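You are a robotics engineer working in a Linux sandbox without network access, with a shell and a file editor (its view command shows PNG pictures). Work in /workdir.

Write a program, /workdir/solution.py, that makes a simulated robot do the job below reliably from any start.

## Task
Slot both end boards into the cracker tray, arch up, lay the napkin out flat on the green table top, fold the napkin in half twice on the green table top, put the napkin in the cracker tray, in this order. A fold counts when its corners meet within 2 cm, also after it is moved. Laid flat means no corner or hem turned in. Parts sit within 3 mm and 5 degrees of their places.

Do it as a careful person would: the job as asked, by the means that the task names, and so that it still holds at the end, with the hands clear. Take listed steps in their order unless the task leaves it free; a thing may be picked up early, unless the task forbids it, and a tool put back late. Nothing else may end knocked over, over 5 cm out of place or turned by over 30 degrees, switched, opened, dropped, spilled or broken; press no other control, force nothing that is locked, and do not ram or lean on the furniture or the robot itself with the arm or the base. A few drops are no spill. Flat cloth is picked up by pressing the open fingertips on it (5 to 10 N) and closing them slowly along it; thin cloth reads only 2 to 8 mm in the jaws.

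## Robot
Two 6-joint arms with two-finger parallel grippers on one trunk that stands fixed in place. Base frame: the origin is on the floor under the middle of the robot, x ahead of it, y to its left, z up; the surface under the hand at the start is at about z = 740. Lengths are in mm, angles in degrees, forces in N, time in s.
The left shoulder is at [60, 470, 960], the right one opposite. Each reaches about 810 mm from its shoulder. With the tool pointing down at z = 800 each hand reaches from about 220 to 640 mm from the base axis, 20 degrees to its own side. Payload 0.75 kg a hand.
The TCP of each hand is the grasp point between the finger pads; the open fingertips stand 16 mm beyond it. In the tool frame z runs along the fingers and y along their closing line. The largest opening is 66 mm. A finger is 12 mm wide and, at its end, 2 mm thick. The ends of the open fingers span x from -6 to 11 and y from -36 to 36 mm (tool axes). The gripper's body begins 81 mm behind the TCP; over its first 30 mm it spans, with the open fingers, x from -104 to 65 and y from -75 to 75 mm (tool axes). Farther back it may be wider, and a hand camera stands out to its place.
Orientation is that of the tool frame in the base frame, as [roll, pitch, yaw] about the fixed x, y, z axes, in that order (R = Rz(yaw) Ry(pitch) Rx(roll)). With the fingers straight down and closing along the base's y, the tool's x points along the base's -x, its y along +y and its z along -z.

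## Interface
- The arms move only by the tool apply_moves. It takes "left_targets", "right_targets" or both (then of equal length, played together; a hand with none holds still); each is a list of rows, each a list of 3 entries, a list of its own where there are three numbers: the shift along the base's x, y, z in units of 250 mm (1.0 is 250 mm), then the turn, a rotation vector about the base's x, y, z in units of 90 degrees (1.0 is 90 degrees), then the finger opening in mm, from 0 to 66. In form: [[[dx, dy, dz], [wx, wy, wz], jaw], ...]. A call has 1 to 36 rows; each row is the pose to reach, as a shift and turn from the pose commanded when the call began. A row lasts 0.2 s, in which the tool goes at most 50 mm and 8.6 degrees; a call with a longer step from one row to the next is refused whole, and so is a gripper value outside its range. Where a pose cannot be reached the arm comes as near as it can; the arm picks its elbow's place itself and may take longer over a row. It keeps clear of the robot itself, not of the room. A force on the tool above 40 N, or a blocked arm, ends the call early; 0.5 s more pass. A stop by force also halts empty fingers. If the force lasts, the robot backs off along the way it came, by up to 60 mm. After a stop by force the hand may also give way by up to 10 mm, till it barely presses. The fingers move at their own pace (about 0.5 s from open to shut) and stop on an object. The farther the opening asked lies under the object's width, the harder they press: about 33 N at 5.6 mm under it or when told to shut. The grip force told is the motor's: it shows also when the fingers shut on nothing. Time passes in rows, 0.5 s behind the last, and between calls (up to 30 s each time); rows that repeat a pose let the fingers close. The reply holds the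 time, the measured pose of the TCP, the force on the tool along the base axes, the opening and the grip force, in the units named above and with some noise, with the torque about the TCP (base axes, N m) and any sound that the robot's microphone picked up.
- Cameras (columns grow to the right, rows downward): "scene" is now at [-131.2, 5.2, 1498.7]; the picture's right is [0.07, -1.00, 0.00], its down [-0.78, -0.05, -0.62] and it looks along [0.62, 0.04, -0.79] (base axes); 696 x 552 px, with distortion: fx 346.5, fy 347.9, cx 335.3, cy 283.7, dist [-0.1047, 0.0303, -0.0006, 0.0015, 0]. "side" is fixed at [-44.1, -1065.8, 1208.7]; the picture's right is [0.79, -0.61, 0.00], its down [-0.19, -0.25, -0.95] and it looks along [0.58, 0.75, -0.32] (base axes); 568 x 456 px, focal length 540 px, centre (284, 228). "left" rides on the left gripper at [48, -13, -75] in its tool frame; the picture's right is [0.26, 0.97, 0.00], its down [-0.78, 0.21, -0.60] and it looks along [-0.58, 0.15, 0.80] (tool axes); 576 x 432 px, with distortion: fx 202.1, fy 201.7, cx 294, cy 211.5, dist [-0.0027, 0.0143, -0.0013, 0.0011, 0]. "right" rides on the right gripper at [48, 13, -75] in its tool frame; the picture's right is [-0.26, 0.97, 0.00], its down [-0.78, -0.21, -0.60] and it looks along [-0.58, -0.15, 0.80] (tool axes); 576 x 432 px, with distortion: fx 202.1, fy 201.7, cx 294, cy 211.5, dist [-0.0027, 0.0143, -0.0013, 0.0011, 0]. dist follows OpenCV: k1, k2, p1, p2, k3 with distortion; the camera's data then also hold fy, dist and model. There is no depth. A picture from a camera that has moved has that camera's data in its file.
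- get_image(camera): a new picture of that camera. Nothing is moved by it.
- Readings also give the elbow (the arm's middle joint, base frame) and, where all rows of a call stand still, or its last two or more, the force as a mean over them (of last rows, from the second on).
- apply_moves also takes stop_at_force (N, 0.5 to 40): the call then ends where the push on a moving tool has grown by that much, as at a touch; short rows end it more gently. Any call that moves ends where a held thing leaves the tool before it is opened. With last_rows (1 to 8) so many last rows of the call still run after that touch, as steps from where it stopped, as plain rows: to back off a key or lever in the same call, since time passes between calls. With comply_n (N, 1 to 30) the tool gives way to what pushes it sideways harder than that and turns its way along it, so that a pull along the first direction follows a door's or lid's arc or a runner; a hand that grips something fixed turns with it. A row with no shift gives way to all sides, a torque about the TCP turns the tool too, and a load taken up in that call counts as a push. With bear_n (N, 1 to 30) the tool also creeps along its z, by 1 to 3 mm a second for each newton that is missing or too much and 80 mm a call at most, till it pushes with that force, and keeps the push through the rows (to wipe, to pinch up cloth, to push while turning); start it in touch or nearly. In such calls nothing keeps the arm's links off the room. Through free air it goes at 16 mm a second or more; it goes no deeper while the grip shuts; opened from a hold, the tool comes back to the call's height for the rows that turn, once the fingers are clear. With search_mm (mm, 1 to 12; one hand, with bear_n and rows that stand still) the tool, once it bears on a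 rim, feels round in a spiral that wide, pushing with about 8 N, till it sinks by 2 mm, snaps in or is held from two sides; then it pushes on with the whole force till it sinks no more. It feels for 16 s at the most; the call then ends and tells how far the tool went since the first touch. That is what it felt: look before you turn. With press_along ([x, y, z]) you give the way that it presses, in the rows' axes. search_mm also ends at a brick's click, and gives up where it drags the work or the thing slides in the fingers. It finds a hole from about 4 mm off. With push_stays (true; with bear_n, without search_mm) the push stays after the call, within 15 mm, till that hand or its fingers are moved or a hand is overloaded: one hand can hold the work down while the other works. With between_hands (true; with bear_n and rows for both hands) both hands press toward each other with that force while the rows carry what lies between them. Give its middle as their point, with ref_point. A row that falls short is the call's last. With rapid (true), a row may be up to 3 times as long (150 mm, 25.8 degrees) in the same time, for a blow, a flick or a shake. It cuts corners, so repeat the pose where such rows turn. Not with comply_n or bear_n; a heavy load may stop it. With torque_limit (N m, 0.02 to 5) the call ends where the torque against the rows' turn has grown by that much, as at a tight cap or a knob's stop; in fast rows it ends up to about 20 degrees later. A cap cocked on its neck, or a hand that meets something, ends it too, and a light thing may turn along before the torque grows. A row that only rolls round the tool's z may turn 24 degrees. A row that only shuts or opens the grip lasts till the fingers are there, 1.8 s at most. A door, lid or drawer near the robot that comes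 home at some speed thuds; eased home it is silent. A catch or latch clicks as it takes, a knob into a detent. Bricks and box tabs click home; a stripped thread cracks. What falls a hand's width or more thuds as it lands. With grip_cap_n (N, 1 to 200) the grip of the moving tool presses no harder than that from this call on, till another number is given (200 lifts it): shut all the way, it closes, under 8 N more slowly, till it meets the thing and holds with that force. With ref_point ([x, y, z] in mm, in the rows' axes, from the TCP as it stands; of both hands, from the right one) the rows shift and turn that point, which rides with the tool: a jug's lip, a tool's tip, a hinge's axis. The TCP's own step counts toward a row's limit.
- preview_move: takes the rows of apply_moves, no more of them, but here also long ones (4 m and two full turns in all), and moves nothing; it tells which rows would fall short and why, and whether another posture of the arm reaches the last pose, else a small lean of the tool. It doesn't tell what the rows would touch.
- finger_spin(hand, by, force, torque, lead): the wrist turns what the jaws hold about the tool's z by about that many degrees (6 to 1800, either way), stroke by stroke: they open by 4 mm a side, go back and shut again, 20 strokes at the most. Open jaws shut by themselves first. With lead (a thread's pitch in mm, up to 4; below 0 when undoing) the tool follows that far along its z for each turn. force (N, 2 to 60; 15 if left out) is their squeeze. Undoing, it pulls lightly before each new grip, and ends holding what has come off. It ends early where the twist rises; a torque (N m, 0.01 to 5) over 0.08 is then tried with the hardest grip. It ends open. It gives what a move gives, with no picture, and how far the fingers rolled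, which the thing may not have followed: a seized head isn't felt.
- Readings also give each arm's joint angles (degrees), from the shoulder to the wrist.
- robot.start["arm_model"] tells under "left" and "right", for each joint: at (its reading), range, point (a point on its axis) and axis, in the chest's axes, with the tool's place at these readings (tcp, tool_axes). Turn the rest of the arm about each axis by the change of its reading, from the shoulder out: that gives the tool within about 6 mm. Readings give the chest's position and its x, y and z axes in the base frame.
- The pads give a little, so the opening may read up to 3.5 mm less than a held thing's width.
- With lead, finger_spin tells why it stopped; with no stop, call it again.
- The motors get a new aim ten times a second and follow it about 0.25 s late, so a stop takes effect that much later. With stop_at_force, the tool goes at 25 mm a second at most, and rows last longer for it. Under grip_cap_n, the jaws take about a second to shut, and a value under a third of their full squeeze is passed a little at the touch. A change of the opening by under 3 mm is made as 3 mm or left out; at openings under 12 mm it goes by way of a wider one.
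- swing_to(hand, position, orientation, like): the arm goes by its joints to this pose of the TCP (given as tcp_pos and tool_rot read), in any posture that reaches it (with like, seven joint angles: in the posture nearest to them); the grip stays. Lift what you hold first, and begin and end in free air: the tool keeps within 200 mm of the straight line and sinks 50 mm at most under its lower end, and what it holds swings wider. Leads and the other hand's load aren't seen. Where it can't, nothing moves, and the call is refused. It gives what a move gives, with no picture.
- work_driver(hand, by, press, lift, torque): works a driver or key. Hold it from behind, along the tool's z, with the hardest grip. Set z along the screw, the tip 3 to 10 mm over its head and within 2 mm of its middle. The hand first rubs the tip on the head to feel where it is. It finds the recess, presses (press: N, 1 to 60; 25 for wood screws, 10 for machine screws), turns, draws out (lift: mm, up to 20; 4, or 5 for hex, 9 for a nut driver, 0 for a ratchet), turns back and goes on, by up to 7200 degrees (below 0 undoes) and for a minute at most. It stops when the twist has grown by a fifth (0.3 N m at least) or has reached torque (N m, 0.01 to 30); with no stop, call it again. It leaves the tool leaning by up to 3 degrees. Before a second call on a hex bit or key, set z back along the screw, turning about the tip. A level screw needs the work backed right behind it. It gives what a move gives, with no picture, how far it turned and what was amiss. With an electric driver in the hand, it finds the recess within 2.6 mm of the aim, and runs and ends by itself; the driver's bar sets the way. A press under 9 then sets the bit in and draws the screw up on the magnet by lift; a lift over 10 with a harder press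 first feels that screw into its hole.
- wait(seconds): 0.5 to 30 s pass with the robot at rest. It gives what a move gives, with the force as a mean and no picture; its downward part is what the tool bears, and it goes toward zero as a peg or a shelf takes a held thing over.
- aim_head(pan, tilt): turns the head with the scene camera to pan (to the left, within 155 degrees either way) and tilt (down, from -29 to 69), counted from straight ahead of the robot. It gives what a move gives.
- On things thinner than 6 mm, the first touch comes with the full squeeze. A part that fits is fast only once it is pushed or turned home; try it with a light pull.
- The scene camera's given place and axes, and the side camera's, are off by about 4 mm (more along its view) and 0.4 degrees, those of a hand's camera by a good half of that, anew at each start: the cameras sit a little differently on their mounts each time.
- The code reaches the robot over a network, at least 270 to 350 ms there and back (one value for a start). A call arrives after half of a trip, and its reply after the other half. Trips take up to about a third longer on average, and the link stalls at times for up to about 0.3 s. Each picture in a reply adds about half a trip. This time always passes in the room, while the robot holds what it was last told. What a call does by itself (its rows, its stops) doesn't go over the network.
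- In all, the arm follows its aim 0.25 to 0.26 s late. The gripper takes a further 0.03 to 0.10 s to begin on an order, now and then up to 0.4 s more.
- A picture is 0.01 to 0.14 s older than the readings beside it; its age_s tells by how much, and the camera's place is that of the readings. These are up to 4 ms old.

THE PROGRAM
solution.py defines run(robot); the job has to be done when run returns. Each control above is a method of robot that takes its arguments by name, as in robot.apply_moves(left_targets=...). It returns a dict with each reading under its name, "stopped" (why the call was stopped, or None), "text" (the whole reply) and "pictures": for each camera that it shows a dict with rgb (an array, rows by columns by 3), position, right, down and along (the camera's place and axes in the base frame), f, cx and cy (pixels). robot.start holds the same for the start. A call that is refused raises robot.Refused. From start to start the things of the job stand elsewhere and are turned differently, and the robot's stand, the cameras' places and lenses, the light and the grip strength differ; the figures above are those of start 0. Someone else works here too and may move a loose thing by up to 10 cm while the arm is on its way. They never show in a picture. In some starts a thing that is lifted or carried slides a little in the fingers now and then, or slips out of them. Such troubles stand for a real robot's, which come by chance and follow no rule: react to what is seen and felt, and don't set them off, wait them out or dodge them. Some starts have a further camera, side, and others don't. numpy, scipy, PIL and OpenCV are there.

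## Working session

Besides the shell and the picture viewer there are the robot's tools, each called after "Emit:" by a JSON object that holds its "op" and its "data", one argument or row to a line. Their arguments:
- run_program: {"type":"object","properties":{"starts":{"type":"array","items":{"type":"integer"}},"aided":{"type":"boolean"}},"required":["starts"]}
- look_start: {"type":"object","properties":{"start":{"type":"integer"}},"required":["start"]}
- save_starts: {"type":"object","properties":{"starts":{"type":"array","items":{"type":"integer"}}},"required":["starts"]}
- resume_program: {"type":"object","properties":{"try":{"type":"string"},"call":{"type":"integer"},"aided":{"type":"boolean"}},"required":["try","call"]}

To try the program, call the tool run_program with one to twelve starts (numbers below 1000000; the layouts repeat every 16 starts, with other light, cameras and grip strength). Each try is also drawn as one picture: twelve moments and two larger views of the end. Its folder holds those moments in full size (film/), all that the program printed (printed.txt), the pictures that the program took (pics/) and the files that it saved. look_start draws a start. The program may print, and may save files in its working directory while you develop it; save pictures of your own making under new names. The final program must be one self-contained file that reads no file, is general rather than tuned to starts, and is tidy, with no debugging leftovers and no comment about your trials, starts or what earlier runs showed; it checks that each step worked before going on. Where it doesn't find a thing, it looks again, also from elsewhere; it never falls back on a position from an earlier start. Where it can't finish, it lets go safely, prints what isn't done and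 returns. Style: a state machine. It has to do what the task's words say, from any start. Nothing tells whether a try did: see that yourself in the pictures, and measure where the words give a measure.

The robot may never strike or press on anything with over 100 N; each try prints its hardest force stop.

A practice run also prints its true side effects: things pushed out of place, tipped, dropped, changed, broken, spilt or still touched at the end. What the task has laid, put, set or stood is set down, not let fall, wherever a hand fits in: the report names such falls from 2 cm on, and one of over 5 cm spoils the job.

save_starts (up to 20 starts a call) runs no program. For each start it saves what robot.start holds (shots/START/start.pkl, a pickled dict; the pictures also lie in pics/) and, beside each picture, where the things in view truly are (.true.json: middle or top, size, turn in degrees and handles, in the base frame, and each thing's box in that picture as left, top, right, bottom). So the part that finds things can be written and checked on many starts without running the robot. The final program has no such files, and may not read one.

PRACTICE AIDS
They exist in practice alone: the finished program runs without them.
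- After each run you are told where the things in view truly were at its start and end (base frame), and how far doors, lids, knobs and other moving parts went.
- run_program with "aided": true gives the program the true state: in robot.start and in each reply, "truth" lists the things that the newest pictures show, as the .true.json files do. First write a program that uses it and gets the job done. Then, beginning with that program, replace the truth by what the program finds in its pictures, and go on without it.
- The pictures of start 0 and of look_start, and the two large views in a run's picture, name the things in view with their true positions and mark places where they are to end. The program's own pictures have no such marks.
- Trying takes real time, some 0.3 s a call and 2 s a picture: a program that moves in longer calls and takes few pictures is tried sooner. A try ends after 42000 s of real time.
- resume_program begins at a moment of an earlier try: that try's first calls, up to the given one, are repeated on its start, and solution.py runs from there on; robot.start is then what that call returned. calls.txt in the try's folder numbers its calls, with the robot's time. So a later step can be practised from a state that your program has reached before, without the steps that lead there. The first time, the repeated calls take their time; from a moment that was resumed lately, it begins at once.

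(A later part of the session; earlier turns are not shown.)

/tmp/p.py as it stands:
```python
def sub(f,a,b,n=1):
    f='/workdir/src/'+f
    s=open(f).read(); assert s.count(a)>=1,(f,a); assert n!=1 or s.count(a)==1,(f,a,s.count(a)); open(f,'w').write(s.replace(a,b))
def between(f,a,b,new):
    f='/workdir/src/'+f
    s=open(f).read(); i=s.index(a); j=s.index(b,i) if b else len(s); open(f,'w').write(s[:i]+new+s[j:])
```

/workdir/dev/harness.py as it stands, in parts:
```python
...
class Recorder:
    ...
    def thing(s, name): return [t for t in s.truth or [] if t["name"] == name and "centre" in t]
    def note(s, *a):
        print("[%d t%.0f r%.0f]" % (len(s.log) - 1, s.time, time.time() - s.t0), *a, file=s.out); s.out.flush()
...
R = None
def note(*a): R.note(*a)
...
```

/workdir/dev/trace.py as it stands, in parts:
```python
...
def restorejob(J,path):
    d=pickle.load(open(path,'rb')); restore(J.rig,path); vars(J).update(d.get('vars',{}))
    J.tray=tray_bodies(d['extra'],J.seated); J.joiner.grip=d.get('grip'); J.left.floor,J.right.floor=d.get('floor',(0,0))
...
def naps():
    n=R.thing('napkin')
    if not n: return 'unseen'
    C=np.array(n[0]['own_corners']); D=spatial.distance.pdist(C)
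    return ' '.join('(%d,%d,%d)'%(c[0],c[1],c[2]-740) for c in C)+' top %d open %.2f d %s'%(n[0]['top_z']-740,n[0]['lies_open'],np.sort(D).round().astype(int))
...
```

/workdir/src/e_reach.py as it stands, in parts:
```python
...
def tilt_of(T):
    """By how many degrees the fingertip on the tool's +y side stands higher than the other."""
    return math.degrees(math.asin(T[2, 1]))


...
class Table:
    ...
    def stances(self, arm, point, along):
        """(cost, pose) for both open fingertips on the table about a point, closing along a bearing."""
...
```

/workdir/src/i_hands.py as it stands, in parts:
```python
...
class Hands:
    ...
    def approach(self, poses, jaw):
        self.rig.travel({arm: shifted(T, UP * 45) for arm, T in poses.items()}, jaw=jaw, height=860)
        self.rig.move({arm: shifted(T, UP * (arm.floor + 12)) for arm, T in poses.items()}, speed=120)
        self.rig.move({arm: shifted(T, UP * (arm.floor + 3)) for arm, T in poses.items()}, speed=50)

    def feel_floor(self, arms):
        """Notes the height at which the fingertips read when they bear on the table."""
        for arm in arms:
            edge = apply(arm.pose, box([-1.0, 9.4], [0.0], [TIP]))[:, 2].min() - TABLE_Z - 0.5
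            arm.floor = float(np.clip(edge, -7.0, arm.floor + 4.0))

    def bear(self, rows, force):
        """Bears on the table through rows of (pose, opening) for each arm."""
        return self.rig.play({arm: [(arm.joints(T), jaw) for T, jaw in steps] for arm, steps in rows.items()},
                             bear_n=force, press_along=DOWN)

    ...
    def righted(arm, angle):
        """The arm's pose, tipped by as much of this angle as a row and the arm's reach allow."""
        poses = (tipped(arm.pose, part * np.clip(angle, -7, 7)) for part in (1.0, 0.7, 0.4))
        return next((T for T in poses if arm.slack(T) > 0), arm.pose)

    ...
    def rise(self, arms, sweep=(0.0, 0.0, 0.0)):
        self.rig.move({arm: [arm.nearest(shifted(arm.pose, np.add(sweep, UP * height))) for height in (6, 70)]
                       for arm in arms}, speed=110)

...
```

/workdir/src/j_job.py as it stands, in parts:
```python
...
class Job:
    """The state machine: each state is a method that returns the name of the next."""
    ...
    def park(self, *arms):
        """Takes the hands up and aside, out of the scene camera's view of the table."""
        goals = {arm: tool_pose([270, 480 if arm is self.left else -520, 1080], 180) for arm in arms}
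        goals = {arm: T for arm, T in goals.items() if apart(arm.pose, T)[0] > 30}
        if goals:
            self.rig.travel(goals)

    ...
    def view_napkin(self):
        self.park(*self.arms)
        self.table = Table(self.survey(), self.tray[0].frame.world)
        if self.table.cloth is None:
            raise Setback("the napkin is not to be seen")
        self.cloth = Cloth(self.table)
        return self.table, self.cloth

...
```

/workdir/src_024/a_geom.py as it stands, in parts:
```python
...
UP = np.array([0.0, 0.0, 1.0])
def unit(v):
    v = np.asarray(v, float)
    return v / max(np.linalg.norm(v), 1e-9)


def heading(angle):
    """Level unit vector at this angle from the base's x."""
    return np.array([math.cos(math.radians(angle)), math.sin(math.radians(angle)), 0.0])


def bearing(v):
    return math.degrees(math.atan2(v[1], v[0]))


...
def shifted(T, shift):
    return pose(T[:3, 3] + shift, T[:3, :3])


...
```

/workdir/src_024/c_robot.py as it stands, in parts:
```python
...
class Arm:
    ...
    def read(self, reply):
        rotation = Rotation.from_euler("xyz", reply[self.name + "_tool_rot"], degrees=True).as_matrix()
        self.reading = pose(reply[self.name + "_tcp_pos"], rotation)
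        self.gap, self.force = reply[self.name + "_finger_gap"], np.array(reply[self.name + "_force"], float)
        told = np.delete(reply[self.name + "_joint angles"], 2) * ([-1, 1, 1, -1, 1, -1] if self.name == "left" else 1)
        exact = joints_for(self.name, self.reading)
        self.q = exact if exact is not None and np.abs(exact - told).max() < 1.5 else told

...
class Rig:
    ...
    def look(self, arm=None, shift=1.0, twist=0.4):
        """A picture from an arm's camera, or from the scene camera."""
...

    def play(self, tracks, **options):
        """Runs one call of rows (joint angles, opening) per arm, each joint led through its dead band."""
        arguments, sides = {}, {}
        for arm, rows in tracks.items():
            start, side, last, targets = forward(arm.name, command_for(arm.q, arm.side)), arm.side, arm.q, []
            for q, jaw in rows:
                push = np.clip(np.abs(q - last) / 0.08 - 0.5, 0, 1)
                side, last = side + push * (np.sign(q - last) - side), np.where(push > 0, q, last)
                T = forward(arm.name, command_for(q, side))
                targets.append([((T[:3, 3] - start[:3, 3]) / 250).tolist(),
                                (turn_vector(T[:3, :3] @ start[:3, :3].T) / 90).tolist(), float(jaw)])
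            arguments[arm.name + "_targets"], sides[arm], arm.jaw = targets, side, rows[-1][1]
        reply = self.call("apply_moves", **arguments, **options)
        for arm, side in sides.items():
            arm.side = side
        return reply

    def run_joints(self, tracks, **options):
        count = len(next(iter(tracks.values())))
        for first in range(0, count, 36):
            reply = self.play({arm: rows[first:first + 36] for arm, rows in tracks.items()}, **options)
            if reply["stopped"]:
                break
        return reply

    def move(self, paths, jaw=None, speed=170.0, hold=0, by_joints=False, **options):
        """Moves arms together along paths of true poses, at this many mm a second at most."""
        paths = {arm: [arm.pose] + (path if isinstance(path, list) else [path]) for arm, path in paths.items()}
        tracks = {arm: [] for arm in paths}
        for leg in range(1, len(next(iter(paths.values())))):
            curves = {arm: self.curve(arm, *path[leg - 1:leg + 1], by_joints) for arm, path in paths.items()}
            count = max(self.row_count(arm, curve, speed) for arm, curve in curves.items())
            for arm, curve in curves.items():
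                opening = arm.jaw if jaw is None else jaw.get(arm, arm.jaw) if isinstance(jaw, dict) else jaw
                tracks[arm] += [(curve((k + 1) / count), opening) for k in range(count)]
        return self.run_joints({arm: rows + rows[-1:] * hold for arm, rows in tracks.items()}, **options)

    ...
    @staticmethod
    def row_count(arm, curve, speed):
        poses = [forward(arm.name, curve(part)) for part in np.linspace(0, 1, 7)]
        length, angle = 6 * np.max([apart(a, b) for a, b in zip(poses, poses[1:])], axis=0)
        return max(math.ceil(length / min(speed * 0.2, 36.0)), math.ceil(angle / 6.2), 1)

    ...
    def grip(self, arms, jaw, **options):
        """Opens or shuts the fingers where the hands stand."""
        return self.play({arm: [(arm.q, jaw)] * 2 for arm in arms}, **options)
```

View /workdir/v/a.png

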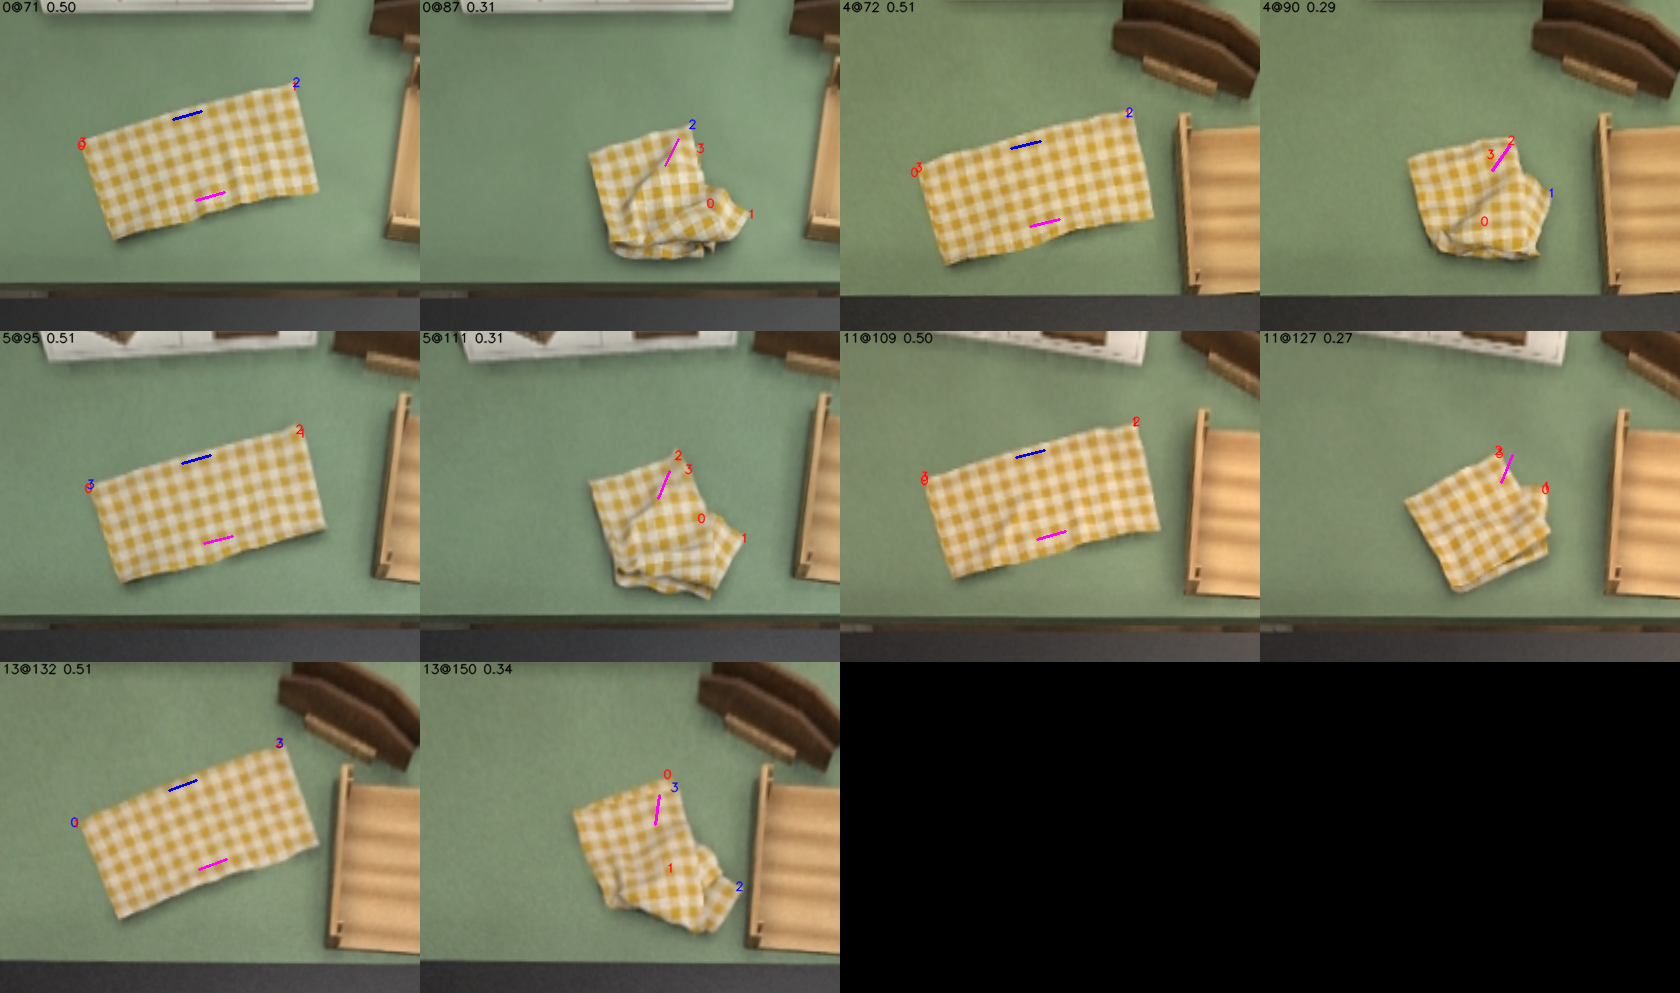

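```bash
cd /workdir; for s in 5 11 13 8 2 3; do echo "#### $s"; awk '/===== fold/{n++} n>=2' runs/026_start$s/dev.txt | grep -v "cloth \[\|=====" | head -9 | cut -c1-230; awk '/===== check_fold/{n++} n==1' runs/026_start$s/dev.txt | grep VIEW | head -1; done
```

```text
#### 5
[99 t270 r1641] lay end [380.  98.] line 15 travel [-0.3  1. ] run 250
[99 t270 r1641] take l [487.  90.] yaw -165 lean 10 r [361.  56.] yaw -165 lean 30
[103 t282 r1679]   bear 12.0 l tip [492.  87. 743.] tilt -0.5 gap 46.0 r tip [365.  58. 745.] tilt 0.2 gap 45.8
[104 t288 r1747]   bear 12.0 l tip [495.  86. 743.] tilt -0.4 gap 8.8 r tip [368.  64. 746.] tilt 0.4 gap 8.1
[104 t288 r1747] pinch l tip [495.  86. 743.] F [-1.  1. 13.] gap 8.8 fl 1.1 r tip [368.  64. 746.] F [-0. -3. 13.] gap 8.1 fl 2.5 (469,242,1) (524,-67,1) (528,-57,1) (476,238,2) top 20 open 0.46 d [  8  11 300 305 309 314]
[105 t290 r1766] follow l tip [494.  90. 758.] F [-1. -1. -2.] gap 2.0 fl 1.1 r tip [370.  63. 758.] F [-1.  2. -3.] gap 2.0 fl 2.5 (454,248,1) (527,-67,1) (536,-51,1) (462,243,2) top 32 open 0.46 d [  9  18 303 310 317 323]
[106 t295 r1821] follow l tip [ 502. -127.  906.] F [-8.  7.  2.] gap 2.2 fl 1.1 r tip [ 387. -159.  906.] F [-4. -4.  0.] gap 2.0 fl 2.5 (382,-72,1) (409,-141,1) (521,-154,34) (491,-127,12) top 184 open 0.15 d [ 46  74  84 117 12
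[107 t301 r1879] follow l tip [441. 111. 747.] F [ 6. -5. -2.] gap 2.2 fl 1.1 r tip [324.  82. 753.] F [-2. -7.  4.] gap 2.0 fl 2.5 (394,-44,1) (364,-108,1) (494,-7,1) (471,-23,1) top 31 open 0.29 d [ 28  71  80 107 137 165]
[109 t304 r1906] released (394,-43,1) (363,-110,1) (494,-7,1) (471,-23,1) top 31 open 0.31 d [ 28  74  80 106 139 167]
[95 t257 r1602] VIEW (442,260,1) (529,-76,1) (534,-72,1) (448,257,2) top 16 open 0.51 d [  6   7 340 343 345 347]
#### 11
[113 t322 r2013] lay end [360. 122.] line 29 travel [-0.5  0.9] run 250
[113 t322 r2013] take l [496. 100.] yaw -166 lean 5 r [368.  67.] yaw 14 lean 25
[118 t339 r2068]   bear 12.0 l tip [502.  97. 742.] tilt -1.2 gap 46.1 r tip [371.  72. 744.] tilt -0.5 gap 46.1
[119 t345 r2159]   bear 12.0 l tip [503.  93. 742.] tilt -0.0 gap 1.8 r tip [373.  74. 744.] tilt -0.0 gap 4.3
[119 t345 r2159] pinch l tip [503.  93. 742.] F [-4.  4. 14.] gap 1.8 fl 0.9 r tip [373.  74. 744.] F [-4. -7. 14.] gap 4.3 fl 1.5 (467,255,5) (536,-59,1) (539,-52,1) (486,245,1) top 23 open 0.46 d [  8  22 302 308 315 322]
[120 t347 r2177] follow l tip [502.  92. 755.] F [-6.  6.  1.] gap 1.8 fl 0.9 r tip [372.  72. 754.] F [-1. -1. -3.] gap 4.3 fl 1.5 (466,256,5) (536,-59,1) (539,-51,1) (485,245,1) top 32 open 0.46 d [  9  22 301 308 316 323]
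[121 t352 r2229] follow l tip [534. -66. 909.] F [-4.  5. -0.] gap 1.8 fl 0.9 r tip [ 429. -128.  907.] F [ 4.  6. -0.] gap 4.3 fl 1.5 (469,-36,1) (474,-39,1) (565,-62,21) (540,-46,12) top 181 open 0.10 d [  6  31  67  73  96 101]
[122 t356 r2274] follow l tip [417. 154. 744.] F [ 6. -4.  0.] gap 1.8 fl 0.9 r tip [309.  95. 748.] F [ -5. -10.   2.] gap 4.3 fl 1.5 (440,-50,1) (446,-51,1) (503,24,1) (497,23,1) top 35 open 0.26 d [ 6  6 90 93 94 97]
[124 t364 r2341] released (440,-50,1) (445,-51,1) (502,24,1) (497,23,1) top 35 open 0.27 d [ 5  5 90 93 94 97]
[109 t308 r1979] VIEW (454,266,1) (546,-64,1) (547,-66,1) (461,267,1) top 13 open 0.50 d [  2   7 342 343 344 345]
#### 13
[136 t375 r2491] lay end [390. 122.] line 20 travel [-0.4  0.9] run 225
[136 t375 r2491] take l [495. 112.] yaw -159 lean 5 r [371.  65.] yaw 21 lean 25
[141 t391 r2540]   bear 12.0 l tip [493. 110. 745.] tilt -0.4 gap 46.4 r tip [376.  71. 748.] tilt -0.7 gap 45.9
[142 t398 r2618]   bear 12.0 l tip [498. 106. 745.] tilt -0.6 gap 2.2 r tip [377.  76. 748.] tilt -0.2 gap 3.9
[142 t398 r2618] pinch l tip [498. 106. 745.] F [-5.  4. 13.] gap 2.2 fl 4.4 r tip [377.  76. 748.] F [-2. -4. 14.] gap 3.9 fl 5.1 (469,261,1) (461,263,1) (544,-43,1) (544,-32,2) top 20 open 0.45 d [  8  11 302 306 313 317]
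[143 t399 r2635] follow l tip [496. 107. 762.] F [ 0. -0. -3.] gap 2.2 fl 4.4 r tip [377.  77. 766.] F [-2. -4. -0.] gap 2.2 fl 5.1 (466,264,1) (457,264,1) (533,-45,1) (532,-33,2) top 36 open 0.44 d [  9  12 304 306 316 318]
[144 t404 r2677] follow l tip [526. -68. 911.] F [-3.  2.  1.] gap 2.2 fl 4.4 r tip [ 413. -113.  900.] F [-5. -3. -1.] gap 2.2 fl 5.1 (546,-59,11) (364,5,1) (392,-105,1) (524,-78,22) top 177 open 0.15 d [ 31 114 136 161 181 193]
[145 t408 r2712] follow l tip [446. 140. 746.] F [ 5. -5. -3.] gap 2.2 fl 4.4 r tip [329. 101. 751.] F [-2. -9.  3.] gap 2.4 fl 5.1 (511,10,1) (365,6,1) (336,-101,2) (489,-2,3) top 35 open 0.32 d [ 25 111 124 146 182 207]
[147 t416 r2761] released (513,11,1) (365,6,1) (336,-103,2) (492,-1,2) top 35 open 0.34 d [ 24 113 127 148 186 211]
[132 t362 r2456] VIEW (436,282,2) (435,279,1) (563,-40,1) (561,-40,2) top 12 open 0.51 d [  2   3 343 344 345 346]
#### 8
[143 t402 r3099] lay end [380. 122.] line 18 travel [-0.3  0.9] run 225
[143 t402 r3099] take l [505. 111.] yaw -162 lean 10 r [383.  70.] yaw -162 lean 30
[147 t416 r3167]   bear 12.0 l tip [507. 110. 743.] tilt -0.3 gap 46.2 r tip [384.  73. 744.] tilt 0.1 gap 45.5
[148 t418 r3201]   bear 12.0 l tip [512. 104. 743.] tilt -0.8 gap 1.8 r tip [389.  79. 743.] tilt 0.9 gap 2.0
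[148 t418 r3201] pinch l tip [512. 104. 743.] F [-7.  5. 12.] gap 1.8 fl 1.4 r tip [389.  79. 743.] F [-2. -4. 12.] gap 2.0 fl 0.1 (504,257,1) (477,271,3) (519,-61,1) (528,-47,1) top 21 open 0.46 d [ 17  30 305 318 322 335]
[149 t420 r3215] follow l tip [511. 103. 756.] F [-0.  0. -2.] gap 1.8 fl 1.4 r tip [388.  79. 756.] F [-0.  0. -2.] gap 1.8 fl 0.1 (504,257,1) (476,271,3) (517,-62,1) (527,-47,1) top 31 open 0.46 d [ 18  31 305 319 322 336]
[150 t424 r3254] follow l tip [509. -70. 908.] F [-7.  6.  1.] gap 1.5 fl 1.4 r tip [ 396. -112.  906.] F [ 3.  5. -1.] gap 1.8 fl 0.1 (541,-65,17) (348,23,1) (429,-123,1) (488,-75,31) top 179 open 0.15 d [ 56  82 127 167 174 213]
[151 t428 r3295] follow l tip [437. 139. 746.] F [ 5. -6. -3.] gap 1.5 fl 1.4 r tip [323. 104. 753.] F [-1. -8.  5.] gap 1.8 fl 0.1 (514,37,1) (353,72,1) (362,-98,1) (454,16,2) top 36 open 0.31 d [ 64 115 146 165 170 203]
[153 t432 r3321] released (514,38,1) (352,72,1) (366,-98,1) (455,18,2) top 40 open 0.33 d [ 62 116 146 166 171 201]
[139 t388 r3057] VIEW (451,278,2) (449,273,1) (545,-58,1) (551,-54,1) top 33 open 0.49 d [  5   7 343 345 347 349]
#### 2
[175 t482 r2903] lay end [380.  98.] line 16 travel [-0.3  1. ] run 250
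[175 t482 r2903] take l [485. 104.] yaw -164 lean 5 r [356.  66.] yaw 16 lean 25
[180 t497 r2960]   bear 12.0 l tip [489. 102. 742.] tilt -0.5 gap 46.1 r tip [360.  69. 747.] tilt -0.3 gap 45.4
[181 t504 r3063]   bear 12.0 l tip [493.  98. 742.] tilt -0.8 gap 2.2 r tip [363.  76. 747.] tilt -0.8 gap 4.3
[181 t504 r3063] pinch l tip [493.  98. 742.] F [-1.  0. 13.] gap 2.2 fl 0.8 r tip [363.  76. 747.] F [-1. -4. 14.] gap 4.3 fl 4.3 (459,255,1) (509,-50,1) (531,-59,4) (470,239,3) top 22 open 0.46 d [ 20  24 292 304 309 322]
[182 t505 r3085] follow l tip [494.  96. 765.] F [-2.  2. -1.] gap 2.2 fl 0.8 r tip [365.  75. 760.] F [-1. -2. -2.] gap 4.0 fl 4.3 (458,256,1) (509,-50,1) (531,-58,2) (473,239,3) top 39 open 0.46 d [ 23  23 291 303 310 322]
[183 t510 r3149] follow l tip [ 509. -119.  897.] F [-8.  7.  2.] gap 2.2 fl 0.8 r tip [ 392. -160.  906.] F [ 5.  6. -0.] gap 4.0 fl 4.3 (390,-73,1) (420,-131,1) (529,-155,14) (492,-118,3) top 185 open 0.15 d [ 53  65  73 112 112
[184 t516 r3206] follow l tip [441. 117. 747.] F [-7.  6.  1.] gap 2.2 fl 0.8 r tip [323.  80. 749.] F [ -3. -10.   4.] gap 4.3 fl 4.3 (392,-49,1) (371,-99,1) (500,-31,2) (477,-40,1) top 29 open 0.30 d [ 25  54  85 109 121 146]
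[186 t519 r3232] released (393,-49,1) (372,-99,1) (501,-30,1) (478,-38,1) top 28 open 0.32 d [ 24  54  86 110 122 146]
[171 t468 r2871] VIEW (440,267,1) (518,-55,1) (540,-69,1) (441,261,4) top 15 open 0.51 d [  7  26 325 331 345 351]
#### 3
[118 t334 r2235] lay end [370. 122.] line 29 travel [-0.5  0.9] run 250
[118 t334 r2235] take l [475.  92.] yaw -165 lean 0 r [353.  60.] yaw 15 lean 25
[123 t353 r2297]   bear 12.0 l tip [475.  91. 740.] tilt 0.0 gap 46.1 r tip [356.  66. 747.] tilt -0.7 gap 45.9
[124 t359 r2400]   bear 12.0 l tip [476.  88. 740.] tilt -0.3 gap 2.3 r tip [360.  69. 747.] tilt -0.2 gap 1.6
[124 t359 r2400] pinch l tip [476.  88. 740.] F [-6.  7. 13.] gap 2.3 fl -0.1 r tip [360.  69. 747.] F [-2. -6. 12.] gap 1.6 fl 3.9 (441,258,1) (505,-60,1) (513,-44,3) (459,240,1) top 23 open 0.44 d [ 18  25 289 304 310 324]
[125 t361 r2419] follow l tip [474.  88. 761.] F [ 0. -0. -3.] gap 2.2 fl -0.1 r tip [361.  69. 759.] F [-0. -1. -2.] gap 1.6 fl 3.9 (434,260,1) (504,-61,1) (515,-46,2) (453,242,2) top 36 open 0.45 d [ 19  26 295 307 317 329]
[126 t366 r2476] follow l tip [544. -67. 907.] F [-8.  9. -1.] gap 2.2 fl -0.1 r tip [ 442. -126.  909.] F [ 5.  6. -2.] gap 1.6 fl 3.9 (383,-9,1) (421,-131,1) (563,-71,30) (537,-64,23) top 178 open 0.17 d [ 28 128 136 157 165 193
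[127 t370 r2526] follow l tip [421. 150. 744.] F [ 1. -3.  0.] gap 2.2 fl -0.1 r tip [325.  93. 749.] F [-1. -9.  2.] gap 1.6 fl 3.9 (366,38,1) (425,-80,1) (515,44,5) (492,57,0) top 38 open 0.29 d [ 27 127 132 149 153 153]
[129 t374 r2559] released (365,38,1) (425,-80,1) (513,45,4) (491,63,1) top 38 open 0.30 d [ 29 128 132 148 153 157]
[114 t320 r2197] VIEW (429,273,1) (520,-61,1) (516,-74,2) (438,265,2) top 22 open 0.50 d [ 12  14 336 346 348 358]
```

```bash
cd /workdir; grep "SETBACK\|stopped\|text:" runs/026_start*/dev.txt | cut -c10-170 | awk '!s[$0]++' | head -50; for s in 0 2 3 4 5 7 8 9 10 11 13 15; do echo -n "$s: "; head -1 runs/026_start$s/printed.txt; done
```

```text
start0/dev.txt:[34 t90 r582]   stopped: stopped in row 12 (left hand): the force on the tool changed by as much as was asked; the commanded pose now lies on the 
start10/dev.txt:[34 t85 r513]   stopped: stopped in row 13 (left hand): the force on the tool changed by as much as was asked; the commanded pose now lies on the
start10/dev.txt:[40 t98 r653] SETBACK in bear apply_moves was refused: row 3 steps farther than a row can; nothing moved
start10/dev.txt:[40 t98 r653] SETBACK in lay_out apply_moves was refused: row 3 steps farther than a row can; nothing moved
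start10/dev.txt:[40 t98 r653] SETBACK in hang apply_moves was refused: row 3 steps farther than a row can; nothing moved
start10/dev.txt:[113 t310 r2170] SETBACK in plan_fold there is no way to fold the napkin where it lies
start10/dev.txt:[113 t310 r2170] SETBACK in fold there is no way to fold the napkin where it lies
start11/dev.txt:[34 t88 r507]   stopped: stopped in row 9 (left hand): the force on the tool changed by as much as was asked; the commanded pose now lies on the 
start11/dev.txt:[52 t142 r961]   stopped: stopped in row 2 (left hand): the force on the tool changed by as much as was asked; the commanded pose now lies on the
start11/dev.txt:[70 t192 r1253]   text: left hand out of reach, approached as far as the arm can: row 20 (row 20: the arm would meet the other arm; short by 16.0
start11/dev.txt:[70 t192 r1253]   text: right hand out of reach, approached as far as the arm can: row 20 (row 20: the arm would meet the other arm; short by 28.
start11/dev.txt:[70 t192 r1253] SETBACK in draw the left arm did not arrive
start11/dev.txt:[70 t192 r1253] SETBACK in smooth the left arm did not arrive
start11/dev.txt:[71 t194 r1255]   text: left hand out of reach, approached as far as the arm can: row 1 (row 1: the arm would meet the other arm; short by 36.0 m
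start11/dev.txt:[71 t194 r1255] SETBACK in view_napkin the left arm did not arrive
start11/dev.txt:[71 t194 r1255] SETBACK in spread the left arm did not arrive
start13/dev.txt:[34 t86 r539]   stopped: stopped in row 10 (left hand): the force on the tool changed by as much as was asked; the commanded pose now lies on the
start13/dev.txt:[40 t99 r703] SETBACK in bear apply_moves was refused: row 3 steps farther than a row can; nothing moved
start13/dev.txt:[40 t99 r703] SETBACK in lay_out apply_moves was refused: row 3 steps farther than a row can; nothing moved
start13/dev.txt:[40 t99 r703] SETBACK in hang apply_moves was refused: row 3 steps farther than a row can; nothing moved
start13/dev.txt:[95 t254 r1841]   stopped: stopped in row 9 (left hand): the force on the tool changed by as much as was asked; the commanded pose now lies on th
start15/dev.txt:[34 t84 r518]   stopped: stopped in row 10 (left hand): the force on the tool changed by as much as was asked; the commanded pose now lies on the
start15/dev.txt:[71 t200 r1398]   stopped: stopped in row 8 (left hand): the force on the tool changed by as much as was asked; the commanded pose now lies on th
start15/dev.txt:[89 t256 r1880] SETBACK in follow the napkin slipped from the fingers
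start15/dev.txt:[89 t256 r1880] SETBACK in lay_out the napkin slipped from the fingers
start15/dev.txt:[89 t256 r1880] SETBACK in hang the napkin slipped from the fingers
start15/dev.txt:[90 t259 r1902]   stopped: stopped in row 10 (left hand): the arm was blocked; the commanded pose is now the measured one
start15/dev.txt:[90 t259 r1902] SETBACK in set_down the right arm did not arrive
start2/dev.txt:[34 t90 r565]   stopped: stopped in row 17 (left hand): the force on the tool changed by as much as was asked; the commanded pose now lies on the 
start3/dev.txt:[34 t87 r506]   stopped: stopped in row 10 (left hand): the force on the tool changed by as much as was asked; the commanded pose now lies on the 
start3/dev.txt:[40 t101 r656] SETBACK in bear apply_moves was refused: row 3 steps farther than a row can; nothing moved
start3/dev.txt:[40 t101 r656] SETBACK in lay_out apply_moves was refused: row 3 steps farther than a row can; nothing moved
start3/dev.txt:[40 t101 r656] SETBACK in hang apply_moves was refused: row 3 steps farther than a row can; nothing moved
start4/dev.txt:[34 t86 r519]   stopped: stopped in row 13 (left hand): the force on the tool changed by as much as was asked; the commanded pose now lies on the 
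start4/dev.txt:[38 t98 r649]   stopped: stopped in row 8 (left hand): the held thing left the tool; the commanded pose is now the measured one
start4/dev.txt:[38 t98 r649] SETBACK in follow the napkin slipped from the fingers
start4/dev.txt:[38 t98 r649] SETBACK in lay_out the napkin slipped from the fingers
start4/dev.txt:[38 t98 r649] SETBACK in hang the napkin slipped from the fingers
start7/dev.txt:[34 t85 r587]   stopped: stopped in row 12 (left hand): the force on the tool changed by as much as was asked; the commanded pose now lies on the 
start7/dev.txt:[53 t141 r1077] SETBACK in follow the napkin slipped from the fingers
start7/dev.txt:[53 t141 r1077] SETBACK in take the napkin slipped from the fingers
start7/dev.txt:[53 t141 r1077] SETBACK in hang the napkin slipped from the fingers
start7/dev.txt:[64 t176 r1282] SETBACK in hang the napkin cannot be lifted
start7/dev.txt:[77 t216 r1581]   stopped: stopped in row 10 (left hand): the force on the tool changed by as much as was asked; the commanded pose now lies on th
start7/dev.txt:[83 t228 r1711] SETBACK in bear apply_moves was refused: row 3 steps farther than a row can; nothing moved
start7/dev.txt:[83 t228 r1711] SETBACK in lay_out apply_moves was refused: row 3 steps farther than a row can; nothing moved
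start7/dev.txt:[83 t228 r1711] SETBACK in hang apply_moves was refused: row 3 steps farther than a row can; nothing moved
start8/dev.txt:[34 t81 r468]   stopped: stopped in row 10 (left hand): the force on the tool changed by as much as was asked; the commanded pose now lies on the 
start8/dev.txt:[49 t121 r766]   text: right hand out of reach, approached as far as the arm can: row 1 (row 1: the arm would meet the other arm; short by 9.0 mm 
start8/dev.txt:[52 t132 r962]   stopped: stopped in row 8 (left hand): the force on the tool changed by as much as was asked; the commanded pose now lies on the 
0: dhh*ffTi ) (375,-220,10) top 61 open 0.24 d [ 54  63  85 190 240 241]
2: dhhmmhhmmhmmffTi ) (339,-158,37) top 55 open 0.33 d [ 74 111 161 243 315 322]
3: dh!mhmhmmh*ffTi ) (382,-297,10) top 72 open 0.27 d [108 111 137 151 208 232]
4: dh!mhffTi 0) (421,-317,9) top 65 open 0.36 d [ 15 110 230 235 244 246]
5: dhmmhmffTi 9) (462,-387,9) top 78 open 0.35 d [ 49  82 239 279 284 317]
7: dhh!h!h ,-8) (524,-3,1) top 26 open 0.75 d [207 268 275 282 318 443]
8: dhh!hhhm*ffT! 3) (375,-287,9) top 78 open 0.31 d [ 58 161 162 175 191 336]
9: dh!hh!h 26) (538,249,1) top 31 open 0.78 d [236 240 309 344 402 404]
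10: dh!hmmh*ff! ,1) (322,200,1) top 23 open 0.50 d [ 14  22 332 344 346 358]
11: dhhmm!!mh*ffTi 9) (333,-33,24) top 60 open 0.29 d [ 76  79  89 215 260 301]
13: dh!hmmhhmmffTi 8) (401,-334,9) top 70 open 0.41 d [ 93 115 136 226 270 335]
15: dhhhh!!h ,10) (221,4,24) top 30 open 0.85 d [207 310 325 326 402 418]
```

```bash
cd /workdir
python3 - <<'E'
import cv2,numpy as np,glob
fs=['runs/026_start4/pics/096_left.png','runs/026_start4/pics/097_right.png']
for s in (0,13):
    g=sorted(glob.glob('runs/026_start%d/pics/*_left.png'%s))[-1]; n=int(g.split('/')[-1][:3]); fs+=[g,g.replace('%03d_left'%n,'%03d_right'%(n+1))]
print(fs)
ims=[cv2.imread(f) for f in fs]
cv2.imwrite('v/a.png',np.vstack([np.hstack(ims[0::2]),np.hstack(ims[1::2])]))
E
```

```text
['runs/026_start4/pics/096_left.png', 'runs/026_start4/pics/097_right.png', 'runs/026_start0/pics/095_left.png', 'runs/026_start0/pics/096_right.png', 'runs/026_start13/pics/164_left.png', 'runs/026_start13/pics/165_right.png']
```

View /workdir/v/a.png

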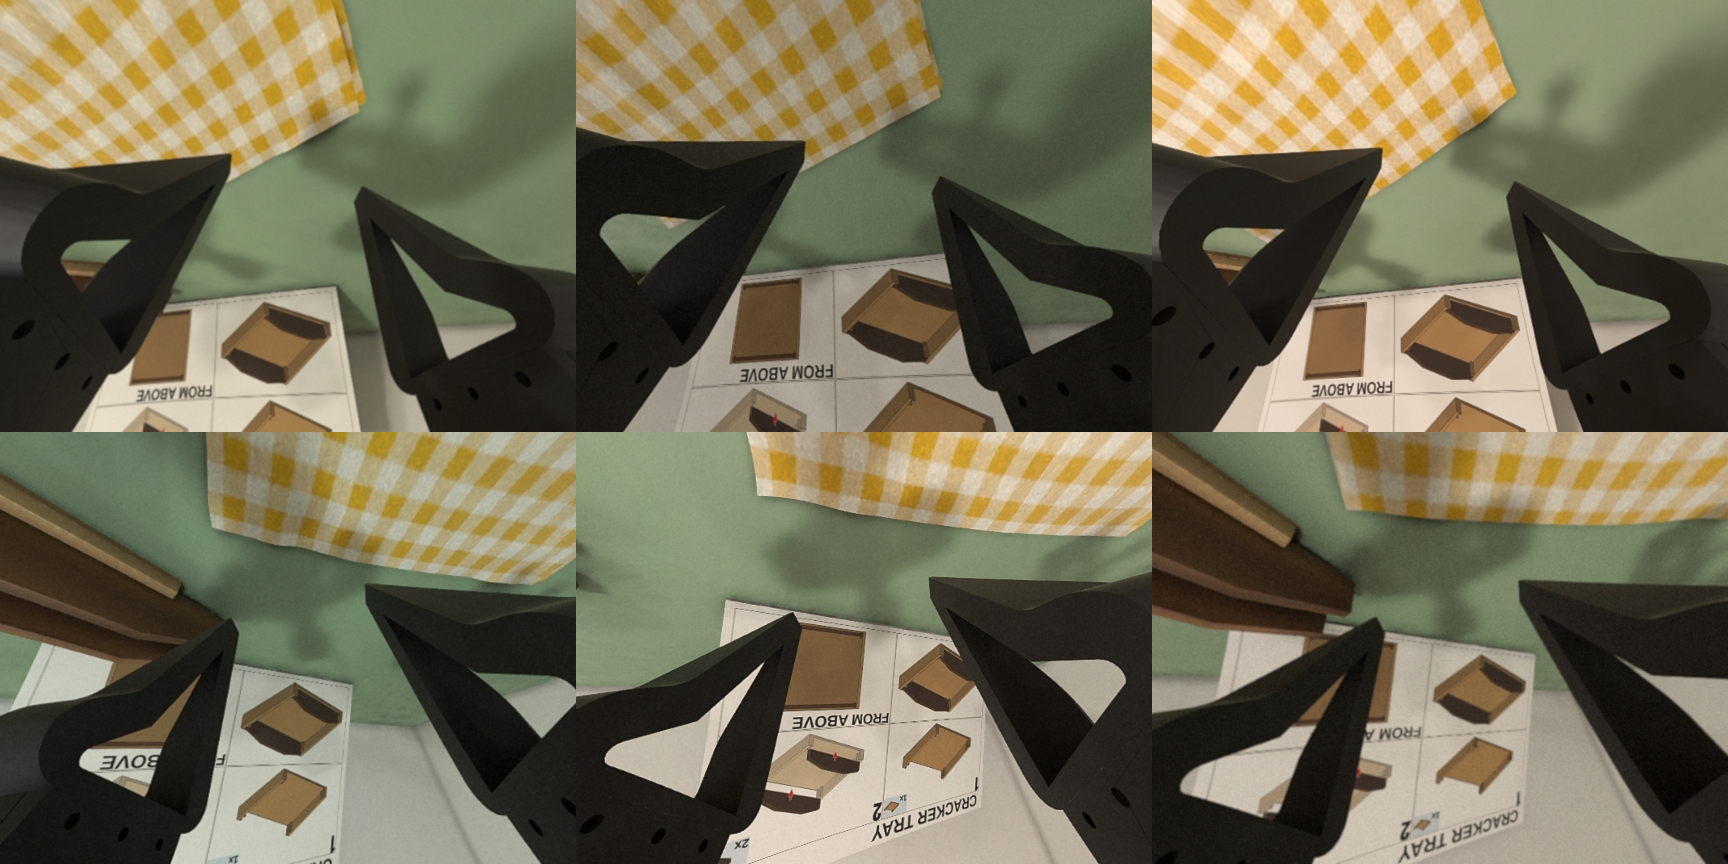

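```bash
cd /workdir; grep -n "restore" dev/e*.py | head -5; cat dev/dry.py dev/dummy.py build.sh; ls runs/026_start0/*.pkl; sed -n 68,80p runs/026_start0/calls.txt; cat /tmp/p.py
```

```text
dev/e10.py:16:    restore(rig,'/workdir/runs/006_start9/state_16.pkl'); L.jaw=Rr.jaw=24
dev/e11.py:3:    restore(rig,'/workdir/runs/006_start9/state_16.pkl'); L.jaw=Rr.jaw=24
dev/e13.py:2:    J=Job(R); restore(J.rig,'/workdir/runs/006_start9/state_16.pkl'); J.left.side*=0; J.right.side*=0; J.left.jaw=J.right.jaw=24
dev/e4.py:3:    restore(rig,'/workdir/runs/006_start9/state_16.pkl'); L.jaw=0
dev/e5.py:3:    restore(rig,'/workdir/runs/006_start9/state_16.pkl')
# dry run of the built solution.py on a dummy robot: dry.py picture...
from dummy import *
os.makedirs('/tmp/dry',exist_ok=True); os.chdir('/tmp/dry')
st=pickle.load(open('/workdir/shots/9/start.pkl','rb'))
for f in sys.argv[1:] or ['008_start9/pics/068']:
    G={}; exec(compile(open('/workdir/solution.py').read(),'solution.py','exec'),G)
    G['Job'].orient=lambda J:(J.survey(),'spread')[1]
    G['run'](Dummy(st,picture('/workdir/runs/'+f+'_scene.png')))
    t=open('dev.txt').read(); print(len(t.split('\n')),'lines;',[l[:150] for l in t.split('\n') if 'HOOK' in l or 'SETBACK' in l or 'Error' in l][:4])
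from v import *
import time
class Dummy:
    """follows commands exactly (with the sag model undone roughly); shows one picture"""
    class Refused(Exception): pass
    def __init__(s,start,pic):
        s.pic=pic; s.T={h:rd(start,h) for h in('left','right')}; s.gap={'left':66,'right':66}; s.t=0; s.start=s.reply(); s.rows=0
        s.C={h:forward(h,command_for(joints_for(h,T),np.zeros(6))) for h,T in s.T.items()}
    def reply(s):
        r={'stopped':None,'text':'','time':s.t}
        for h,T in s.T.items():
            q=joints_for(h,T); r[h+'_tcp_pos']=T[:3,3]; r[h+'_tool_rot']=Rotation.from_matrix(T[:3,:3]).as_euler('xyz',degrees=True)
            r[h+'_finger_gap']=s.gap[h]; r[h+'_force']=[0,0,0]; r[h+'_joint angles']=np.insert(q*([-1,1,1,-1,1,-1] if h=='left' else 1),2,0)
        return r
    def get_image(s,camera): return {'pictures':{camera:s.pic}}
    def apply_moves(s,**k):
        for h in s.T:
            rows=k.get(h+'_targets')
            if not rows: continue
            P=np.array([[0,0,0]]+[r[0] for r in rows])*250; assert len(rows)<=36 and np.linalg.norm(np.diff(P,axis=0),axis=1).max()<=50.01,'step'
            q=joints_for(h,s.T[h]); C0=s.C[h]; n=len(rows)
            for d,w,j in rows:
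                C=pose(C0[:3,3]+np.array(d)*250,turn(np.array(w)*90)@C0[:3,:3]); c=joints_for(h,C)
                if c is None: r=s.reply(); r['stopped']='short'; return r
                assert apart(C,s.C[h])[1]<8.61,'turn'
                for _ in range(3): q=q+np.clip(0,c-command_for(q,np.ones(6)),c-command_for(q,-np.ones(6)))
                s.C[h]=C; s.T[h]=forward(h,q); s.gap[h]=max(j,2)
        s.t+=n*.2+.8
        return s.reply()
def picture(f):
    p=json.load(open(f[:-4]+'.json')); p['rgb']=cv2.imread(f)[:,:,::-1].copy(); return p
#!/bin/bash
# build.sh            -> final program;  build.sh dev/x.py ... -> with harness and experiment
cd /workdir
if [ $# -eq 0 ]; then cat src/[a-z]_*.py > solution.py; else cat src/[a-z]_*.py dev/harness.py "$@" > solution.py; fi
python3 -m py_compile solution.py && rm -rf __pycache__; wc -l solution.py
runs/026_start0/log.pkl
runs/026_start0/state_0.pkl
runs/026_start0/state_102.pkl
runs/026_start0/state_104.pkl
runs/026_start0/state_16.pkl
runs/026_start0/state_17.pkl
runs/026_start0/state_23.pkl
runs/026_start0/state_25.pkl
runs/026_start0/state_41.pkl
runs/026_start0/state_43.pkl
runs/026_start0/state_57.pkl
runs/026_start0/state_59.pkl
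runs/026_start0/state_69.pkl
runs/026_start0/state_75.pkl
runs/026_start0/state_85.pkl
runs/026_start0/state_90.pkl
68 194.4 s apply_moves
69 196.1 s apply_moves
70 201.6 s apply_moves
71 202.1 s get_image
72 208.7 s apply_moves
73 209.1 s get_image
74 209.7 s get_image
75 215.6 s apply_moves
76 223.7 s apply_moves
77 225.0 s apply_moves
78 226.1 s apply_moves
79 227.6 s apply_moves
80 234.1 s apply_moves
def sub(f,a,b,n=1):
    f='/workdir/src/'+f
    s=open(f).read(); assert s.count(a)>=1,(f,a); assert n!=1 or s.count(a)==1,(f,a,s.count(a)); open(f,'w').write(s.replace(a,b))
def between(f,a,b,new):
    f='/workdir/src/'+f
    s=open(f).read(); i=s.index(a); j=s.index(b,i) if b else len(s); open(f,'w').write(s[:i]+new+s[j:])
```

```bash
cd /workdir; cat > dev/lab.py <<'E'
def ticket(name):
    k=0
    while True:
        try: os.mkdir('/tmp/tick_%s_%d'%(name,k)); return k
        except FileExistsError: k+=1
def truec(): return np.array(R.thing('napkin')[0]['own_corners'],float) if R.thing('napkin') else np.array([[460,271,741],[553,-64,741],[555,-66,746],[466,269,741.]])
def hems():
    C=truec(); return [round(math.dist(C[k][:2],C[(k+1)%4][:2])) for k in range(4)]
def trial(J,arm,point,along,gap,force,closing,dip=0,lift=55,back=True):
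    H=J.hands; T=min(J.table.stances(arm,point,along),key=lambda o:o[0])[1]
    h0=hems(); H.approach({arm:T},gap)
    H.bear({arm:[(arm.pose,gap)]*3},force)
    s=np.sign(T[:3,1]@heading(along))
    L=H.righted(arm,-1.3*tilt_of(arm.pose)-dip*s)
    rows=[(L,gap)]*3+[(L,g) for g in (np.linspace(gap,0,closing+1)[1:])]
    H.bear({arm:rows},force); g1=arm.gap; h1=hems(); H.feel_floor([arm])
    P=arm.pose
    J.rig.move({arm:[shifted(P,UP*lift)]},speed=80,hold=1); g2=arm.gap
    line='gap %d F %d rows %d dip %d: hems %s -> %s -> %s gap %.1f/%.1f'%(gap,force,closing,dip,h0,h1,hems(),g1,g2)
    note('TRIAL',line,naps()); print(line)
    if back:
        J.rig.move({arm:[shifted(P,UP*3)]},speed=80)
        H.bear({arm:[(arm.pose,0.0)]*2+[(arm.pose,gap)]},max(force,5)); H.rise([arm]); note('undone',naps())
E
cat > dev/e18.py <<'E'
def experiment(R):
    J=Job(R); restorejob(J,'/workdir/runs/026_start0/state_75.pkl'); k=ticket('e18'); J.view_napkin()
    V=[[(66,12,1),(66,4,1)],[(66,25,1),(66,7,14)],[(66,7,14),(66,25,14)]][k%3]
    print('ticket',k,time.strftime('%H:%M:%S'))
    for v in V:
        C=truec(); a,b=(C[0]+C[3])/2,(C[1]+C[2])/2; u=unit((a-b)*[1,1,0]); out=np.cross(u,UP)
        trial(J,J.left,(a+b)/2-16*out,bearing(u),*v)
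    J.park(J.left); J.rig.look()
E
./build.sh dev/trace.py dev/lab.py dev/e18.py; cd dev; python3 dry.py 026_start0/pics/093 2>&1 | tail; ls ../runs/026_start0/pics/*scene.png; rm -rf /tmp/tick_*
```

```text
2186 solution.py
ticket 0 06:20:14
gap 66 F 12 rows 1 dip 0: hems [348, 3, 347, 6] -> [348, 3, 347, 6] -> [348, 3, 347, 6] gap 2.0/2.0
                                                         ^^^^^^^^^^^^^^^^^^^^^^^^^^^^^^^^^^^^^^^^^^^^^^^^^^^^^^^^^^^^^^^^^^^^^^^
AssertionError: step

calls 11 sim 21 real 1
37 lines; ['AssertionError: step']
../runs/026_start0/pics/000_scene.png
../runs/026_start0/pics/004_scene.png
../runs/026_start0/pics/022_scene.png
../runs/026_start0/pics/023_scene.png
../runs/026_start0/pics/034_scene.png
../runs/026_start0/pics/047_scene.png
../runs/026_start0/pics/058_scene.png
../runs/026_start0/pics/068_scene.png
../runs/026_start0/pics/078_scene.png
../runs/026_start0/pics/093_scene.png
../runs/026_start0/pics/113_scene.png
../runs/026_start0/pics/132_scene.png
```

```bash
cd /workdir/dev; grep -v "^ *\^" /tmp/dry/dev.txt | tail -30 | cut -c1-170
```

```text
  File "solution.py", line 2081, in run
    try: experiment(R)
         ~~~~~~~~~~^^^
  File "solution.py", line 2185, in experiment
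    trial(J,J.left,(a+b)/2-16*out,bearing(u),*v)
    ~~~~~^^^^^^^^^^^^^^^^^^^^^^^^^^^^^^^^^^^^^^^
  File "solution.py", line 2166, in trial
    h0=hems(); H.approach({arm:T},gap)
               ~~~~~~~~~~^^^^^^^^^^^^^
  File "solution.py", line 1721, in approach
    self.rig.travel({arm: shifted(T, UP * 45) for arm, T in poses.items()}, jaw=jaw, height=860)
    ~~~~~~~~~~~~~~~^^^^^^^^^^^^^^^^^^^^^^^^^^^^^^^^^^^^^^^^^^^^^^^^^^^^^^^^^^^^^^^^^^^^^^^^^^^^^
  File "solution.py", line 634, in travel
    reply = self.move(paths, jaw, by_joints=True)
  File "solution.py", line 607, in move
    return self.run_joints({arm: rows + rows[-1:] * hold for arm, rows in tracks.items()}, **options)
           ~~~~~~~~~~~~~~~^^^^^^^^^^^^^^^^^^^^^^^^^^^^^^^^^^^^^^^^^^^^^^^^^^^^^^^^^^^^^^^^^^^^^^^^^^^
  File "solution.py", line 592, in run_joints
    reply = self.play({arm: rows[first:first + 36] for arm, rows in tracks.items()}, **options)
  File "solution.py", line 584, in play
    reply = self.call("apply_moves", **arguments, **options)
  File "solution.py", line 546, in call
    reply = getattr(self.robot, control)(**arguments)
  File "solution.py", line 2054, in f
    try: r = getattr(s._r, name)(**k)
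             ~~~~~~~~~~~~~~~~~~~^^^^^
  File "/workdir/dev/dummy.py", line 20, in apply_moves
    P=np.array([[0,0,0]]+[r[0] for r in rows])*250; assert len(rows)<=36 and np.linalg.norm(np.diff(P,axis=0),axis=1).max()<=50.01,'step'
AssertionError: step
```

```bash
cd /workdir; python3 - <<'E'
exec(open('/tmp/p.py').read())
sub('c_robot.py','''    def play(self, tracks, **options):
        """Runs one call''','''    def send(self, tracks, **options):
        """Runs one call''')
between('c_robot.py','    def run_joints(','    def move(','''    def play(self, tracks, **options):
        """Runs rows (joint angles, opening) per arm, with long steps parted and in as many calls as it takes."""
        fine = {arm: [(arm.q, arm.jaw)] for arm in tracks}
        for rows in zip(*tracks.values()):
            curves = [lambda part, a=done[-1][0], b=q: a + part * (b - a) for done, (q, _) in zip(fine.values(), rows)]
            count = max(self.row_count(arm, curve, 200.0, 6.6) for arm, curve in zip(tracks, curves))
            for done, curve, (_, jaw) in zip(fine.values(), curves, rows):
                done += [(curve((k + 1) / count), jaw) for k in range(count)]
        for first in range(1, max(map(len, fine.values())), 36):
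            reply = self.send({arm: rows[first:first + 36] for arm, rows in fine.items()}, **options)
            if reply["stopped"]:
                break
        return reply

''')
sub('c_robot.py','return self.run_joints(','return self.play(')
sub('c_robot.py','self.row_count(arm, curve, speed) for','self.row_count(arm, curve, min(speed, 180.0), 6.2) for')
sub('c_robot.py','def row_count(arm, curve, speed):','def row_count(arm, curve, speed, degrees):')
sub('c_robot.py','math.ceil(length / min(speed * 0.2, 36.0)), math.ceil(angle / 6.2), 1)','math.ceil(length / speed / 0.2), math.ceil(angle / degrees), 1)')
E
grep -n "run_joints\|\.play(" src/*.py; ./build.sh dev/trace.py dev/lab.py dev/e18.py; cd dev; python3 dry.py 026_start0/pics/093 2>&1 | tail -5; rm -rf /tmp/tick_*
```

```text
src/c_robot.py:205:        return self.play({arm: rows + rows[-1:] * hold for arm, rows in tracks.items()}, **options)
src/c_robot.py:247:        return self.play({arm: [(arm.q, jaw)] * 2 for arm in arms}, **options)
src/f_boards.py:202:            rig.play({arm: [(arm.q, 0.0)] * 6}, bear_n=9, press_along=DOWN)
src/i_hands.py:31:        return self.rig.play({arm: [(arm.joints(T), jaw) for T, jaw in steps] for arm, steps in rows.items()},
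2192 solution.py
                                                         ^^^^^^^^^^^^^^^^^^^^^^^^^^^^^^^^^^^^^^^^^^^^^^^^^^^^^^^^^^^^^^^^^^^^^^^
AssertionError: step

calls 11 sim 21 real 1
37 lines; ['AssertionError: step']
```

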